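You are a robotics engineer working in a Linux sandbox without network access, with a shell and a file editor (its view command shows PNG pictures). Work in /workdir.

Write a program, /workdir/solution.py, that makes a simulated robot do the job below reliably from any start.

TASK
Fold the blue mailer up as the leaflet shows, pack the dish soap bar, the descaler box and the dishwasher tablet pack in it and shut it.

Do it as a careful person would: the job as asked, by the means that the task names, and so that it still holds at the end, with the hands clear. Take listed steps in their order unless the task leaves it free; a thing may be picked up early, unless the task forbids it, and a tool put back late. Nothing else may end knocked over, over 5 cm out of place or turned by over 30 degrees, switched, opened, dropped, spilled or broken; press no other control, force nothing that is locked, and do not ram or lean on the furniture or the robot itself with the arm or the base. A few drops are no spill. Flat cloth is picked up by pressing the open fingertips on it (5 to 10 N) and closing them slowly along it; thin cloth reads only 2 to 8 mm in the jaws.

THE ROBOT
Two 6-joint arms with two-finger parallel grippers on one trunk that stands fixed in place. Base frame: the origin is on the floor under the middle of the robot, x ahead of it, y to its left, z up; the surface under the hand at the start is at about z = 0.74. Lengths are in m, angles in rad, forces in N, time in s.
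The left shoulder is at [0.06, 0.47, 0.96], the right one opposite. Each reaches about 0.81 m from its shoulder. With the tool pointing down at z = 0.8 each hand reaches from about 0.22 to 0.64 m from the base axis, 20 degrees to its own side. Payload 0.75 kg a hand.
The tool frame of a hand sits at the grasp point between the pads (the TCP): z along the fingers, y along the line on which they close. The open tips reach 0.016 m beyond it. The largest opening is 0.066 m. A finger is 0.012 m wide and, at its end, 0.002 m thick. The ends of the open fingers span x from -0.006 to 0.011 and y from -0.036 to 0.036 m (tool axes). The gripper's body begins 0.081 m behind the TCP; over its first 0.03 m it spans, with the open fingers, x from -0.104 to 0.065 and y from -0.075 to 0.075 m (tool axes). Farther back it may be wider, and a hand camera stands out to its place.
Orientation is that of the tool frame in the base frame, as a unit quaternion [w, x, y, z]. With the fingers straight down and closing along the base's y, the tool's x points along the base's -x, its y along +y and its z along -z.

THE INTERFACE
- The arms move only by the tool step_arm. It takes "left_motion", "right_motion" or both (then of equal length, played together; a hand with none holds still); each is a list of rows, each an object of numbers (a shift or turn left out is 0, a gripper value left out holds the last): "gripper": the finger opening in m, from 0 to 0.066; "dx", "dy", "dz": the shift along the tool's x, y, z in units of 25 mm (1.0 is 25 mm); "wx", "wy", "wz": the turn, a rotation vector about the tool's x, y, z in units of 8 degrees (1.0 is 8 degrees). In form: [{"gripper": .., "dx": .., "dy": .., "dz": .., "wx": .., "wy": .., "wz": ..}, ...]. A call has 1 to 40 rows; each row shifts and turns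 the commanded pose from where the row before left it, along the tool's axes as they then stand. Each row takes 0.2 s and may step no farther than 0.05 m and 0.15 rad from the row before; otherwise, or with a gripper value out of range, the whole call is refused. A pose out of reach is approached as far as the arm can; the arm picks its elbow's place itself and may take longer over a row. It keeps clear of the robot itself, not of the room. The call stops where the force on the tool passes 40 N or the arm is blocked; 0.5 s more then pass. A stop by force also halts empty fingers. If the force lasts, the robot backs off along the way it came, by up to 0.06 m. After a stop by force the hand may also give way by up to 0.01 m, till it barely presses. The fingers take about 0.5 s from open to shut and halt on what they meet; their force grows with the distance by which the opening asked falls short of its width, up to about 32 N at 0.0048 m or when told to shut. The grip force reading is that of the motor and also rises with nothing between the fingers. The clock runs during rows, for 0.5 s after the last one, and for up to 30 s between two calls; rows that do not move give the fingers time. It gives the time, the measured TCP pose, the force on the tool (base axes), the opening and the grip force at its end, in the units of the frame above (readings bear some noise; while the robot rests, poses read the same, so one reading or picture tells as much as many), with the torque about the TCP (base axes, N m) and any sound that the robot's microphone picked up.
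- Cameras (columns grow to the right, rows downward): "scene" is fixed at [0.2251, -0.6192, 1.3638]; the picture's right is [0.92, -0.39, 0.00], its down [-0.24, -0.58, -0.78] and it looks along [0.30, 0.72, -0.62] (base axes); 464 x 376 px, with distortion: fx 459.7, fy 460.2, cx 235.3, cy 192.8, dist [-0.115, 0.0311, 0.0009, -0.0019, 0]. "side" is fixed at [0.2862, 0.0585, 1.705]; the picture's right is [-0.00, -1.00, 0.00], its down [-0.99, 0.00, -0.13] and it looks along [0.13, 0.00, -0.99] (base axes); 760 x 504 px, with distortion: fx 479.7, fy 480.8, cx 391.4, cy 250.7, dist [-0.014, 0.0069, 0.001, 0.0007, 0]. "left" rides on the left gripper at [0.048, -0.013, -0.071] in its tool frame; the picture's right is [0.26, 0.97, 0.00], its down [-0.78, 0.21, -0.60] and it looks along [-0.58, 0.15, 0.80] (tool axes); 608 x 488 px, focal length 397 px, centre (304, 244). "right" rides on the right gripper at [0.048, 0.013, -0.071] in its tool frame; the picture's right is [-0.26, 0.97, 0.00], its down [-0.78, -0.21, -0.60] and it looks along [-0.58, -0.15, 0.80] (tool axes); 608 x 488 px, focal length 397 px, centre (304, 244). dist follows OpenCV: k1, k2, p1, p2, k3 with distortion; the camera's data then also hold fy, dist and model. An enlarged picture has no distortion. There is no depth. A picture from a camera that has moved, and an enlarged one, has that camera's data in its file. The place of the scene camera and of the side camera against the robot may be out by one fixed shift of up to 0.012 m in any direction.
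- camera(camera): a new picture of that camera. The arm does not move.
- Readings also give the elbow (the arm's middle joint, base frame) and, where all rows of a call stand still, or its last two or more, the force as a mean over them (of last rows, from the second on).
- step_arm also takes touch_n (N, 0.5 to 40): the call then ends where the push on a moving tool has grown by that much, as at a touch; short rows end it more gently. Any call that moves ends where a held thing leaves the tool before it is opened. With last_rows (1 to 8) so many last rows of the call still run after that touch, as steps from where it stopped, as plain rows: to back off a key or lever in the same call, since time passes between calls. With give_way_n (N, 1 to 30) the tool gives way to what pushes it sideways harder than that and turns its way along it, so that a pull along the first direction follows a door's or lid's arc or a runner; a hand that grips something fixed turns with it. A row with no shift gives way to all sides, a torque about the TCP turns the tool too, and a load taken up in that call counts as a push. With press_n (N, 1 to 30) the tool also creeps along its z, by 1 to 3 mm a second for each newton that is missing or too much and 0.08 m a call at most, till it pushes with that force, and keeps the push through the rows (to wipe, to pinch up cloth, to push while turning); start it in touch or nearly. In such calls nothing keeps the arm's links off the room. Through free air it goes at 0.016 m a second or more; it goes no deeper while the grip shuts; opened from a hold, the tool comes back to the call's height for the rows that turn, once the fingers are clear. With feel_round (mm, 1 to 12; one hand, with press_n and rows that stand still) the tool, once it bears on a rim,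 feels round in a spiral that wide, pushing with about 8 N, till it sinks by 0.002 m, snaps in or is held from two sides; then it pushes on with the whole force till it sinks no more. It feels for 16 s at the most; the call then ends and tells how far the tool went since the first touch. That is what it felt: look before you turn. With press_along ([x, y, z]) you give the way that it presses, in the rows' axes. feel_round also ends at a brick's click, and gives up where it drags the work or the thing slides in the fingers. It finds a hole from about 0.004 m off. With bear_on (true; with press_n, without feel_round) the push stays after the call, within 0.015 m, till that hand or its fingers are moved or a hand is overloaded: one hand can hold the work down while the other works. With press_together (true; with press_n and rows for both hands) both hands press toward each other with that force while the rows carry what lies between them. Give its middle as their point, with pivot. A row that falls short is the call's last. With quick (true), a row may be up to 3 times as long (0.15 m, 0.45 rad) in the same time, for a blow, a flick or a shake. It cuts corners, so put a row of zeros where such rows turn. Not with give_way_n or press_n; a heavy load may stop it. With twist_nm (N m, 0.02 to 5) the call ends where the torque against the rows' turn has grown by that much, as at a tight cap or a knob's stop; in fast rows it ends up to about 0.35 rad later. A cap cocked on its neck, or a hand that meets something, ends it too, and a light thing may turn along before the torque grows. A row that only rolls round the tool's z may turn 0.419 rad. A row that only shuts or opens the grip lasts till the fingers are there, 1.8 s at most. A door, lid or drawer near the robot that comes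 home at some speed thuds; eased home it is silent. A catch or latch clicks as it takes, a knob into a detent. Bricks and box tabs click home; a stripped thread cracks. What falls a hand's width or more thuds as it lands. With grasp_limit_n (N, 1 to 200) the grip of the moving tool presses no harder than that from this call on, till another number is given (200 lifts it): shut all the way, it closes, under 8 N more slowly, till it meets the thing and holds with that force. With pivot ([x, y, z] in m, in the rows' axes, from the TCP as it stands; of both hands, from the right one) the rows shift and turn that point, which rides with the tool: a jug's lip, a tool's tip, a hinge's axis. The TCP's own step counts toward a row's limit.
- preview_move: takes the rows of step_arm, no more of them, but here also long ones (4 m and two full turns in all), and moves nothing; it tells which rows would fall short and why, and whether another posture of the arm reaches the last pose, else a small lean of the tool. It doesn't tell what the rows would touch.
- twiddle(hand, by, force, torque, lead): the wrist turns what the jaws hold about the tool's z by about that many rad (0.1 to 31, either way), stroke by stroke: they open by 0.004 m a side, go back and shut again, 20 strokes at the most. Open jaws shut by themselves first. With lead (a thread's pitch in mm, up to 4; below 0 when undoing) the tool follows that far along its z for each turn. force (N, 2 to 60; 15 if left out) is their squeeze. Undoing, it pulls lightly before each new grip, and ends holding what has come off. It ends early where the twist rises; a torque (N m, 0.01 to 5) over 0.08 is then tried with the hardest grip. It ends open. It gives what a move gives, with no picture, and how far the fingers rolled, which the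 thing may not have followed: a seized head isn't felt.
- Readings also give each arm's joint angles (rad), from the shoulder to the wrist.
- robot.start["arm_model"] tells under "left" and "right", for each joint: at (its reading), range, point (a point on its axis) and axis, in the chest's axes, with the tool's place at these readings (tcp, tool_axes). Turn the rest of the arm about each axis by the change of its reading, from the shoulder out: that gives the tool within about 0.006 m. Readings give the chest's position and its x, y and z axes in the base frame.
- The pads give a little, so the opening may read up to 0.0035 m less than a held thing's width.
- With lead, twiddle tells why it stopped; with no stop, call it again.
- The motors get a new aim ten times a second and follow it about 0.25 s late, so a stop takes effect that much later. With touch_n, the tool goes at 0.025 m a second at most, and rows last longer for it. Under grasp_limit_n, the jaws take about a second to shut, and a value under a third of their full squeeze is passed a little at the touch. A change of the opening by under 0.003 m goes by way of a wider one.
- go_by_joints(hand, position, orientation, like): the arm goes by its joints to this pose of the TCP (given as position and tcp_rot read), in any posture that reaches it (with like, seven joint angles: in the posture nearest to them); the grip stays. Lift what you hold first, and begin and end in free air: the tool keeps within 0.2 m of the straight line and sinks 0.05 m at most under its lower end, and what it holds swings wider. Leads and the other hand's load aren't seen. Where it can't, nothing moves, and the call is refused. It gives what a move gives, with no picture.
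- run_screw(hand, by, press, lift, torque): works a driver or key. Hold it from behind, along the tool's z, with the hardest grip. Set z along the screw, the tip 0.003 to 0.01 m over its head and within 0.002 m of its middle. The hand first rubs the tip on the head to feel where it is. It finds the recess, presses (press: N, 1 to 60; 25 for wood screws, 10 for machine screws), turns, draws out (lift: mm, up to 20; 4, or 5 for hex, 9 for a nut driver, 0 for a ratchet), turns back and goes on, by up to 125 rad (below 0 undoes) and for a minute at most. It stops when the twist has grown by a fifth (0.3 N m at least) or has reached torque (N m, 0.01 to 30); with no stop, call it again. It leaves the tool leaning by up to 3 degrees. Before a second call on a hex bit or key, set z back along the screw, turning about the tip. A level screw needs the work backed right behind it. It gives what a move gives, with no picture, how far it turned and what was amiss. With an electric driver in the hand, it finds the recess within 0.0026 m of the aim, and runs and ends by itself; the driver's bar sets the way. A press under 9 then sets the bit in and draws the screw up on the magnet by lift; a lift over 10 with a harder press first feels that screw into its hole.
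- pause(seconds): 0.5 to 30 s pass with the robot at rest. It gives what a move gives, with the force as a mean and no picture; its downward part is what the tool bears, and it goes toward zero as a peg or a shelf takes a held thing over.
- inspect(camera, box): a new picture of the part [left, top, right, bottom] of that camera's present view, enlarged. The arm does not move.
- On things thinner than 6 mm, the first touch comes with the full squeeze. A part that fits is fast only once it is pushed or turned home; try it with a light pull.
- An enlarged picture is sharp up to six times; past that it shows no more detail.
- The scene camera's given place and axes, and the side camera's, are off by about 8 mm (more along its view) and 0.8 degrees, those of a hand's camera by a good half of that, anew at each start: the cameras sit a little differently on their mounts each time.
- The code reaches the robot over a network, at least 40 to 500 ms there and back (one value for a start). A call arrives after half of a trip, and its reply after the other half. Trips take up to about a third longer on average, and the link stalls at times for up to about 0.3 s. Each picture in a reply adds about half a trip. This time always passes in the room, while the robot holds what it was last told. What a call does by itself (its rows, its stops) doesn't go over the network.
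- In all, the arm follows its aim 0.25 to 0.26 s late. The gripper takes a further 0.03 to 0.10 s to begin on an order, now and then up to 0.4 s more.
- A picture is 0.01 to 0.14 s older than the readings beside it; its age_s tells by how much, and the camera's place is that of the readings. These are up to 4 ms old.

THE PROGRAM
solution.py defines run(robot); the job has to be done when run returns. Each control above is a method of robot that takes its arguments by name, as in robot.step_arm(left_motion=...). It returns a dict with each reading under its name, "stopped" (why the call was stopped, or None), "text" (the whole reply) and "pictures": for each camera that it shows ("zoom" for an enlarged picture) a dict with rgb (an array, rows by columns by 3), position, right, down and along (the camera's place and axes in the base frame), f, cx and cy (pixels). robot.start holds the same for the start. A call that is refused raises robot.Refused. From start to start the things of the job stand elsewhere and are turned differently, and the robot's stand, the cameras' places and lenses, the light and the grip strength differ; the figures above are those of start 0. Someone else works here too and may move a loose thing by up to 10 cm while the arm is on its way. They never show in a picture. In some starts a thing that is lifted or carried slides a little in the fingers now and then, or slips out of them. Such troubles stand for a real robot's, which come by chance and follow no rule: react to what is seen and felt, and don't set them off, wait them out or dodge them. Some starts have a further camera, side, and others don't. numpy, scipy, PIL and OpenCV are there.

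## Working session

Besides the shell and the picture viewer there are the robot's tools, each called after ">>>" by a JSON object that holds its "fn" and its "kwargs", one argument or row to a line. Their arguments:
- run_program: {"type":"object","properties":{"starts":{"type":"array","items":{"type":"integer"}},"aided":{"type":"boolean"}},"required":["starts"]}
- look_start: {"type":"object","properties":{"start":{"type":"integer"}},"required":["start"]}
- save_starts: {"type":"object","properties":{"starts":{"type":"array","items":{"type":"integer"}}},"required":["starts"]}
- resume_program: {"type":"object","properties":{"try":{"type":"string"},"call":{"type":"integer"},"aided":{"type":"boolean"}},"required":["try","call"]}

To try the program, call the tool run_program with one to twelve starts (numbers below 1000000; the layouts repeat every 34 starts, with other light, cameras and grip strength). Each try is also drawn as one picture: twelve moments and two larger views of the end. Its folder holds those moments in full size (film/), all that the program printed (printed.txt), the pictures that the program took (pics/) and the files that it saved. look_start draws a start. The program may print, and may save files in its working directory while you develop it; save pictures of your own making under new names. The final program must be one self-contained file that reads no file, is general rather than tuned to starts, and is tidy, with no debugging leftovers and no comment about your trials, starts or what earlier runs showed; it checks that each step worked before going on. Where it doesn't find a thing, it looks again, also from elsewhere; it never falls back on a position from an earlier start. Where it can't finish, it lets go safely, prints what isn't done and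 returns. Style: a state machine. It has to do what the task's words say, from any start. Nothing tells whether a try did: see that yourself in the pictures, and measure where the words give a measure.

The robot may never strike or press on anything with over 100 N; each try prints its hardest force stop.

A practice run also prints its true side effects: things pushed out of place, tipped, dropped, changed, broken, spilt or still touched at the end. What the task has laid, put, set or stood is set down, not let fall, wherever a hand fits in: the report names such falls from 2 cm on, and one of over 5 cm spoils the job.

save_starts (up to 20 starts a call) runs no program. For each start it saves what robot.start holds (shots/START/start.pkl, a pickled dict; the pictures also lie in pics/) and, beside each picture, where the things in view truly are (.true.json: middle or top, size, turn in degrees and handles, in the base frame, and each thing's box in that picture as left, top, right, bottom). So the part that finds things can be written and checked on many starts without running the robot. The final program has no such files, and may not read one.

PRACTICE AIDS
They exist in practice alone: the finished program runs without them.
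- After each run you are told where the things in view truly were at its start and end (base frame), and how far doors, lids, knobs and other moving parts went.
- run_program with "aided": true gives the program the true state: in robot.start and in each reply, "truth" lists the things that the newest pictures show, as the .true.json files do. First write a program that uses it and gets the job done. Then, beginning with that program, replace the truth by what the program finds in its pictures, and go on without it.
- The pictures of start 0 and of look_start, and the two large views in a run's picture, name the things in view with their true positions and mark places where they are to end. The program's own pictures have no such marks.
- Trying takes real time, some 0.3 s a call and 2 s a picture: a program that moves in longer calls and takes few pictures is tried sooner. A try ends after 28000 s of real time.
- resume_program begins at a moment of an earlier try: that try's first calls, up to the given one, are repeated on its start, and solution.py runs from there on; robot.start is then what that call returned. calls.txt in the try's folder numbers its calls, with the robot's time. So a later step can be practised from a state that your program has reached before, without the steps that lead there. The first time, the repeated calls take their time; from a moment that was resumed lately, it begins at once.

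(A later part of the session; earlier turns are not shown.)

>>> {"fn": "run_program", "kwargs": {
  "starts": [0,22,6,21],
  "aided": true
}}

```text
start 0: the program ran to its end; ended at 245 s after 161 calls; force stops 0; side effects: none; picture: runs/065_start0/film.png
truly, at the start (base frame, m): blue mailer middle [0.348, -0.039, 0.741], turned -71.0 degrees; dish soap bar middle [0.389, 0.256, 0.749], turned -152.0 degrees; blue mailer inside top [0.352, -0.038, 0.743], turned -71.0 degrees; descaler box middle [0.56, 0.254, 0.748], turned -131.0 degrees; dishwasher tablet pack middle [0.512, -0.218, 0.748], turned -144.0 degrees; blue mailer left back ear middle [0.386, 0.08, 0.741], turned to 0.0 degrees (shut 90.0, open 0.0); vent tube middle [0.422, 0.375, 0.8], turned -90.0 degrees; blue mailer left inner wall middle [0.287, 0.134, 0.741], turned to -0.0 degrees (shut 90.0, open 0.0); blue mailer left lid wing middle [0.459, 0.1, 0.741], turned to 0.0 degrees (shut 90.0, open 0.0); blue mailer left wall top middle [0.298, 0.102, 0.741], turned to -0.0 degrees (shut 90.0, open 0.0); blue mailer left outer wall middle [0.31, 0.069, 0.741], turned to -0.0 degrees (shut 90.0, open 0.0); vent tube middle [0.492, 0.375, 0.8], turned -90.0 degrees; blue mailer back wall middle [0.421, -0.014, 0.741], turned to -0.0 degrees (shut 90.0, open 0.0); blue mailer lid middle [0.492, 0.011, 0.741], turned to -0.0 degrees (shut 90.0, open 0.0); blue mailer left front ear middle [0.244, 0.03, 0.741], turned to -0.0 degrees (shut 90.0, open 0.0); blue mailer front wall middle [0.275, -0.065, 0.741], turned to 0.0 degrees (shut 90.0, open 0.0)
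truly, at the end (base frame, m): blue mailer middle [0.357, 0.009, 0.742], turned -78.0 degrees; dish soap bar middle [0.358, 0.301, 0.749], turned -180.0 degrees; blue mailer inside top [0.361, 0.009, 0.743], turned -78.0 degrees; descaler box middle [0.587, 0.272, 0.748], turned -155.0 degrees; dishwasher tablet pack middle [0.509, -0.285, 0.748], turned -180.0 degrees; blue mailer right front ear middle [0.305, -0.105, 0.742], turned to 0.0 degrees (shut 90.0, open 0.0); blue mailer right outer wall middle [0.382, -0.104, 0.741], turned to -0.0 degrees (shut 90.0, open 0.0); blue mailer right wall top middle [0.389, -0.138, 0.741], turned to 0.0 degrees (shut 90.0, open 0.0); blue mailer front wall middle [0.282, -0.008, 0.742], turned to 0.1 degrees (shut 90.0, open 0.0); blue mailer right inner wall middle [0.397, -0.171, 0.742], turned to 0.0 degrees (shut 90.0, open 0.0); blue mailer right back ear middle [0.452, -0.073, 0.742], turned to 0.0 degrees (shut 90.0, open 0.0); vent tube middle [0.422, 0.375, 0.8], turned -90.0 degrees; blue mailer back wall middle [0.433, 0.025, 0.741], turned to -0.0 degrees (shut 90.0, open 0.0); blue mailer left front ear middle [0.262, 0.09, 0.742], turned to 0.0 degrees (shut 90.0, open 0.0); vent tube middle [0.492, 0.375, 0.8], turned -90.0 degrees; blue mailer left outer wall middle [0.333, 0.121, 0.742], turned to 0.0 degrees (shut 90.0, open 0.0)
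truly, parts that move: blue mailer left back ear turns from 90 (shut) to 0 (open) degrees: 0 at the start, 0 to 0.3 on the way, 0.3 at the end; blue mailer left inner wall turns from 90 (shut) to 0 (open) degrees: -0 at the start, -0 to -0 on the way, 0 at the end; blue mailer left lid wing turns from 90 (shut) to 0 (open) degrees: 0 at the start, 0 to 0.1 on the way, 0.1 at the end; blue mailer left wall top turns from 90 (shut) to 0 (open) degrees: -0 at the start, -0 to -0 on the way, 0 at the end; blue mailer left outer wall turns from 90 (shut) to 0 (open) degrees: -0 at the start, -0 to 0.1 on the way, 0 at the end; blue mailer back wall turns from 90 (shut) to 0 (open) degrees: -0 at the start, -0 to -0 on the way, -0 at the end; blue mailer lid turns from 90 (shut) to 0 (open) degrees: -0 at the start, -0 to -0 on the way, 0 at the end; blue mailer left front ear turns from 90 (shut) to 0 (open) degrees: -0 at the start, -0 to -0 on the way, 0 at the end
survey table #0   cal [3, 6, 1, 1] 349 -39 19 true 348 -39 19
lay blank straight #30      FAILED 352 -8 14  
lay blank straight #93      FAILED 355 5 13  
lay blank straight #112      FAILED 356 8 12  
lay blank straight #131      FAILED 357 9 12  
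Not done: lay the blank straight, calibrate, lift the front wall, lift the back wall, stand the back wall up, stand the front wall up, fold the right ears in, raise the right wall, lock the right wall, fold the left ears in, raise the left wall, lock the left wall, set the box down, pack the descaler box, pack the tablet pack, pack the soap bar, fold the left wing, fold the right wing, shut the lid
calls 161 time 244.5

start 22: the program ran to its end; ended at 592 s after 400 calls; force stops 0; side effects: none; picture: runs/065_start22/film.png
truly, at the start (base frame, m): blue mailer middle [0.305, 0.025, 0.741], turned -91.0 degrees; dish soap bar middle [0.287, 0.337, 0.749], turned -31.0 degrees; blue mailer inside top [0.309, 0.025, 0.743], turned -91.0 degrees; descaler box middle [0.521, 0.192, 0.748], turned -110.0 degrees; dishwasher tablet pack middle [0.476, -0.189, 0.748], turned -54.0 degrees; vent tube middle [0.442, 0.425, 0.8], turned -90.0 degrees; vent tube middle [0.372, 0.425, 0.8], turned -90.0 degrees; vent tube middle [0.512, 0.425, 0.8], turned -90.0 degrees; blue mailer right wall top middle [0.303, -0.125, 0.741], turned to -0.0 degrees (shut 90.0, open 0.0); blue mailer right outer wall middle [0.304, -0.09, 0.741], turned to -0.0 degrees (shut 90.0, open 0.0); blue mailer right back ear middle [0.379, -0.075, 0.741], turned to 0.0 degrees (shut 90.0, open 0.0); blue mailer right inner wall middle [0.303, -0.159, 0.741], turned to -0.0 degrees (shut 90.0, open 0.0); blue mailer right front ear middle [0.229, -0.074, 0.741], turned to -0.0 degrees (shut 90.0, open 0.0); blue mailer right lid wing middle [0.456, -0.071, 0.741], turned to 0.0 degrees (shut 90.0, open 0.0); blue mailer back wall middle [0.382, 0.024, 0.741], turned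 to -0.0 degrees (shut 90.0, open 0.0); blue mailer front wall middle [0.228, 0.026, 0.741], turned to 0.0 degrees (shut 90.0, open 0.0)
truly, at the end (base frame, m): blue mailer middle [0.303, 0.008, 0.742], turned -108.0 degrees; dish soap bar middle [0.287, 0.337, 0.749], turned -31.0 degrees; blue mailer inside top [0.307, 0.007, 0.743], turned -108.0 degrees; descaler box middle [0.513, 0.316, 0.748], turned -155.0 degrees; dishwasher tablet pack middle [0.482, -0.287, 0.748], turned 0.0 degrees; blue mailer left inner wall middle [0.359, 0.183, 0.742], turned to -0.5 degrees (shut 90.0, open 0.0); blue mailer left wall top middle [0.349, 0.151, 0.742], turned to 0.5 degrees (shut 90.0, open 0.0); blue mailer left front ear middle [0.271, 0.123, 0.763], turned to -0.9 degrees (shut 90.0, open 0.0); blue mailer left outer wall middle [0.338, 0.117, 0.741], turned to -0.0 degrees (shut 90.0, open 0.0); blue mailer right lid wing middle [0.339, -0.103, 0.845], turned to 1.2 degrees (shut 90.0, open 0.0); blue mailer left back ear middle [0.383, 0.087, 0.771], turned to -0.8 degrees (shut 90.0, open 0.0); blue mailer left lid wing middle [0.397, 0.077, 0.845], turned to 0.0 degrees (shut 90.0, open 0.0); blue mailer right front ear middle [0.214, -0.068, 0.767], turned to 13.3 degrees (shut 90.0, open 0.0); blue mailer right back ear middle [0.322, -0.103, 0.771], turned to 0.5 degrees (shut 90.0, open 0.0); blue mailer right outer wall middle [0.268, -0.102, 0.742], turned to 0.0 degrees (shut 90.0, open 0.0); blue mailer tuck flap middle [0.382, -0.017, 0.916], turned to -0.0 degrees (shut 90.0, open 0.0)
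truly, parts that move: blue mailer right wall top turns from 90 (shut) to 0 (open) degrees: -0 at the start, -0.1 to 1 on the way, 0.8 at the end; blue mailer right outer wall turns from 90 (shut) to 0 (open) degrees: -0 at the start, -0 to 0.1 on the way, 0 at the end; blue mailer right back ear turns from 90 (shut) to 0 (open) degrees: 0 at the start, -7.4 to 31.7 on the way, 0.5 at the end; blue mailer right inner wall turns from 90 (shut) to 0 (open) degrees: -0 at the start, -0 to 0.7 on the way, 0.6 at the end; blue mailer right front ear turns from 90 (shut) to 0 (open) degrees: -0 at the start, -0 to 29.8 on the way, 13.3 at the end; blue mailer right lid wing turns from 90 (shut) to 0 (open) degrees: 0 at the start, 0 to 1.5 on the way, 1.2 at the end; blue mailer back wall turns from 90 (shut) to 0 (open) degrees: -0 at the start, -0 to 139.9 on the way, 77.5 at the end; blue mailer front wall turns from 90 (shut) to 0 (open) degrees: 0 at the start, 0 to 87.7 on the way, 47.6 at the end
survey table #0   cal [4, 3, 1, 1] 303 26 -1 true 305 25 -1
lay blank straight #30 lay the blank straight: the left hand did not get hold of the descaler box
     FAILED 305 25 -1  
lay blank straight #49      ok 339 6 -2  
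calibrate #103   cal [13, 14, 2, 2] 337 7 -2 true 339 6 -2
lift front wall #165      ok 340 7 -1  fr48 rfe13
lift back wall #201      ok 340 8 -1  ba31 fr48 rbe12 rfe13
stand back wall up #223      FAILED 288 3 -20  ba73 rbe6 rfe13
stand back wall up #256      ok 279 11 -25  rfe18
stand front wall up #286 stand the front wall up: the left arm cannot reach [341. 182.  21.]
     FAILED 287 10 -22  rfe14
stand front wall up #299      FAILED 291 10 -21  ba79 fr48 rfe13
stand front wall up #337      FAILED 301 7 -18  ba78 fr48 rfe13
stand front wall up #363      FAILED 303 8 -18  ba78 fr48 rfe13
Not done: stand the front wall up, fold the right ears in, raise the right wall, lock the right wall, fold the left ears in, raise the left wall, lock the left wall, set the box down, pack the descaler box, pack the tablet pack, pack the soap bar, fold the left wing, fold the right wing, shut the lid
calls 400 time 591.3

start 6: the program ran to its end; ended at 297 s after 168 calls; force stops 0; side effects: none; picture: runs/065_start6/film.png
truly, at the start (base frame, m): blue mailer middle [0.365, -0.029, 0.741], turned -127.0 degrees; dish soap bar middle [0.316, 0.228, 0.749], turned 21.0 degrees; blue mailer inside top [0.368, -0.032, 0.743], turned -127.0 degrees; descaler box middle [0.515, 0.229, 0.748], turned -91.0 degrees; dishwasher tablet pack middle [0.52, -0.316, 0.748], turned -39.0 degrees; blue mailer left front ear middle [0.365, 0.096, 0.741], turned to -0.0 degrees (shut 90.0, open 0.0); blue mailer front wall middle [0.304, 0.017, 0.741], turned to 0.0 degrees (shut 90.0, open 0.0); blue mailer left outer wall middle [0.434, 0.063, 0.741], turned to -0.0 degrees (shut 90.0, open 0.0); blue mailer left wall top middle [0.455, 0.091, 0.741], turned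 to -0.0 degrees (shut 90.0, open 0.0); blue mailer left inner wall middle [0.476, 0.118, 0.741], turned to -0.0 degrees (shut 90.0, open 0.0); blue mailer left back ear middle [0.485, 0.005, 0.741], turned to 0.0 degrees (shut 90.0, open 0.0); vent tube middle [0.422, 0.375, 0.8], turned -90.0 degrees; blue mailer right front ear middle [0.245, -0.063, 0.741], turned to -0.0 degrees (shut 90.0, open 0.0); blue mailer back wall middle [0.427, -0.076, 0.741], turned to -0.0 degrees (shut 90.0, open 0.0); blue mailer right outer wall middle [0.296, -0.121, 0.741], turned to -0.0 degrees (shut 90.0, open 0.0); blue mailer right wall top middle [0.275, -0.149, 0.741], turned to -0.0 degrees (shut 90.0, open 0.0)
truly, at the end (base frame, m): blue mailer middle [0.34, 0.013, 0.742], turned -109.0 degrees; dish soap bar middle [0.335, 0.3, 0.749], turned -1.0 degrees; blue mailer inside top [0.343, 0.011, 0.743], turned -109.0 degrees; descaler box middle [0.6, 0.224, 0.748], turned 179.0 degrees; dishwasher tablet pack middle [0.52, -0.316, 0.748], turned -39.0 degrees; blue mailer right front ear middle [0.236, -0.057, 0.742], turned to 0.0 degrees (shut 90.0, open 0.0); blue mailer right wall top middle [0.29, -0.129, 0.742], turned to 0.0 degrees (shut 90.0, open 0.0); blue mailer right outer wall middle [0.302, -0.096, 0.742], turned to 0.0 degrees (shut 90.0, open 0.0); blue mailer right inner wall middle [0.279, -0.161, 0.742], turned to -0.0 degrees (shut 90.0, open 0.0); blue mailer right back ear middle [0.378, -0.106, 0.742], turned to 0.3 degrees (shut 90.0, open 0.0); blue mailer front wall middle [0.267, 0.038, 0.742], turned to 0.1 degrees (shut 90.0, open 0.0); blue mailer back wall middle [0.413, -0.013, 0.741], turned to 0.0 degrees (shut 90.0, open 0.0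); vent tube middle [0.422, 0.375, 0.8], turned -90.0 degrees; blue mailer right lid wing middle [0.452, -0.127, 0.742], turned to 0.0 degrees (shut 90.0, open 0.0); vent tube middle [0.492, 0.375, 0.8], turned -90.0 degrees; blue mailer left front ear middle [0.301, 0.131, 0.742], turned to 0.0 degrees (shut 90.0, open 0.0)
truly, parts that move: blue mailer left front ear turns from 90 (shut) to 0 (open) degrees: -0 at the start, -0 to -0 on the way, 0 at the end; blue mailer front wall turns from 90 (shut) to 0 (open) degrees: 0 at the start, 0 to 0.1 on the way, 0.1 at the end; blue mailer left outer wall turns from 90 (shut) to 0 (open) degrees: -0 at the start, -0 to -0 on the way, 0 at the end; blue mailer left wall top turns from 90 (shut) to 0 (open) degrees: -0 at the start, -0 to -0 on the way, 0 at the end; blue mailer left inner wall turns from 90 (shut) to 0 (open) degrees: -0 at the start, -0 to -0 on the way, -0 at the end; blue mailer left back ear turns from 90 (shut) to 0 (open) degrees: 0 at the start, 0 to 0.4 on the way, 0.4 at the end; blue mailer right front ear turns from 90 (shut) to 0 (open) degrees: -0 at the start, -0 to -0 on the way, 0 at the end; blue mailer back wall turns from 90 (shut) to 0 (open) degrees: -0 at the start, -0 to -0 on the way, 0 at the end
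survey table #0   cal [3, 6, 1, 1] 364 -28 -37 true 365 -29 -37
lay blank straight #30      FAILED 367 7 -23  
lay blank straight #100      FAILED 346 10 -20  
lay blank straight #119      FAILED 342 11 -19  
lay blank straight #138      FAILED 340 13 -19  
Not done: lay the blank straight, calibrate, lift the front wall, lift the back wall, stand the back wall up, stand the front wall up, fold the right ears in, raise the right wall, lock the right wall, fold the left ears in, raise the left wall, lock the left wall, set the box down, pack the descaler box, pack the tablet pack, pack the soap bar, fold the left wing, fold the right wing, shut the lid
calls 168 time 294.9

start 21: the program ran to its end; ended at 196 s after 130 calls; force stops 0; side effects: none; picture: runs/065_start21/film.png
truly, at the start (base frame, m): blue mailer middle [0.367, 0.008, 0.741], turned -118.0 degrees; dish soap bar middle [0.337, 0.281, 0.749], turned 41.0 degrees; blue mailer inside top [0.37, 0.006, 0.743], turned -118.0 degrees; descaler box middle [0.596, 0.146, 0.748], turned 53.0 degrees; dishwasher tablet pack middle [0.356, -0.287, 0.748], turned 165.0 degrees; blue mailer left front ear middle [0.347, 0.131, 0.741], turned to -0.0 degrees (shut 90.0, open 0.0); blue mailer left wall top middle [0.437, 0.14, 0.741], turned to -0.0 degrees (shut 90.0, open 0.0); blue mailer left inner wall middle [0.453, 0.17, 0.741], turned to -0.0 degrees (shut 90.0, open 0.0); blue mailer left outer wall middle [0.42, 0.11, 0.741], turned to -0.0 degrees (shut 90.0, open 0.0); blue mailer front wall middle [0.299, 0.044, 0.741], turned to 0.0 degrees (shut 90.0, open 0.0); blue mailer left back ear middle [0.48, 0.061, 0.741], turned to 0.0 degrees (shut 90.0, open 0.0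); vent tube middle [0.422, 0.425, 0.8], turned -90.0 degrees; vent tube middle [0.492, 0.425, 0.8], turned -90.0 degrees; blue mailer back wall middle [0.435, -0.028, 0.741], turned to -0.0 degrees (shut 90.0, open 0.0); blue mailer right wall top middle [0.297, -0.125, 0.741], turned to -0.0 degrees (shut 90.0, open 0.0); blue mailer right outer wall middle [0.313, -0.094, 0.741], turned to -0.0 degrees (shut 90.0, open 0.0)
truly, at the end (base frame, m): blue mailer middle [0.342, 0.008, 0.742], turned -115.0 degrees; dish soap bar middle [0.347, 0.301, 0.749], turned 1.0 degrees; blue mailer inside top [0.345, 0.006, 0.743], turned -115.0 degrees; descaler box middle [0.596, 0.146, 0.748], turned 53.0 degrees; dishwasher tablet pack middle [0.356, -0.287, 0.748], turned 165.0 degrees; blue mailer right wall top middle [0.279, -0.128, 0.742], turned to 0.0 degrees (shut 90.0, open 0.0); blue mailer right inner wall middle [0.265, -0.159, 0.742], turned to -0.0 degrees (shut 90.0, open 0.0); blue mailer right outer wall middle [0.293, -0.096, 0.742], turned to -0.0 degrees (shut 90.0, open 0.0); blue mailer right front ear middle [0.231, -0.051, 0.742], turned to -0.0 degrees (shut 90.0, open 0.0); blue mailer right back ear middle [0.368, -0.114, 0.742], turned to 0.1 degrees (shut 90.0, open 0.0); blue mailer front wall middle [0.272, 0.04, 0.742], turned to 0.1 degrees (shut 90.0, open 0.0); blue mailer back wall middle [0.412, -0.024, 0.741], turned to 0.0 degrees (shut 90.0, open 0.0); blue mailer right lid wing middle [0.44, -0.142, 0.742], turned to 0.0 degrees (shut 90.0, open 0.0); vent tube middle [0.422, 0.425, 0.8], turned -90.0 degrees; vent tube middle [0.492, 0.425, 0.8], turned -90.0 degrees; blue mailer lid middle [0.48, -0.056, 0.742], turned to 0.0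 degrees (shut 90.0, open 0.0)
truly, parts that move: blue mailer left front ear turns from 90 (shut) to 0 (open) degrees: -0 at the start, -0 to -0 on the way, 0 at the end; blue mailer left wall top turns from 90 (shut) to 0 (open) degrees: -0 at the start, -0 to -0 on the way, -0 at the end; blue mailer left inner wall turns from 90 (shut) to 0 (open) degrees: -0 at the start, -0 to -0 on the way, -0 at the end; blue mailer left outer wall turns from 90 (shut) to 0 (open) degrees: -0 at the start, -0 to -0 on the way, 0 at the end; blue mailer front wall turns from 90 (shut) to 0 (open) degrees: 0 at the start, 0 to 0.1 on the way, 0.1 at the end; blue mailer left back ear turns from 90 (shut) to 0 (open) degrees: 0 at the start, 0 to 0 on the way, 0 at the end; blue mailer back wall turns from 90 (shut) to 0 (open) degrees: -0 at the start, -0 to -0 on the way, 0 at the end; blue mailer right wall top turns from 90 (shut) to 0 (open) degrees: -0 at the start, -0 to -0 on the way, 0 at the end
survey table #0   cal [4, 5, 1, 1] 369 6 -28 true 367 8 -28
lay blank straight #30      FAILED 351 5 -26  
lay blank straight #62      FAILED 345 6 -25  
lay blank straight #81      FAILED 344 7 -25  
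lay blank straight #100      FAILED 342 8 -25  
Not done: lay the blank straight, calibrate, lift the front wall, lift the back wall, stand the back wall up, stand the front wall up, fold the right ears in, raise the right wall, lock the right wall, fold the left ears in, raise the left wall, lock the left wall, set the box down, pack the descaler box, pack the tablet pack, pack the soap bar, fold the left wing, fold the right wing, shut the lid
calls 130 time 195.3
```

```bash
cd /workdir; ls; ls dev/final; wc -l dev/final/*.py
```

```text
dev
pics
runs
shots
solution.py
start0
tmp
tools
10_geometry.py
20_arm.py
30_mailer.py
40_view.py
50_calibration.py
55_items.py
60_room.py
70_body.py
75_poses.py
80_worker.py
90_job.py
  124 dev/final/10_geometry.py
  189 dev/final/20_arm.py
  122 dev/final/30_mailer.py
  144 dev/final/40_view.py
   81 dev/final/50_calibration.py
   64 dev/final/55_items.py
   55 dev/final/60_room.py
  105 dev/final/70_body.py
  200 dev/final/75_poses.py
  171 dev/final/80_worker.py
  551 dev/final/90_job.py
 1806 total
```

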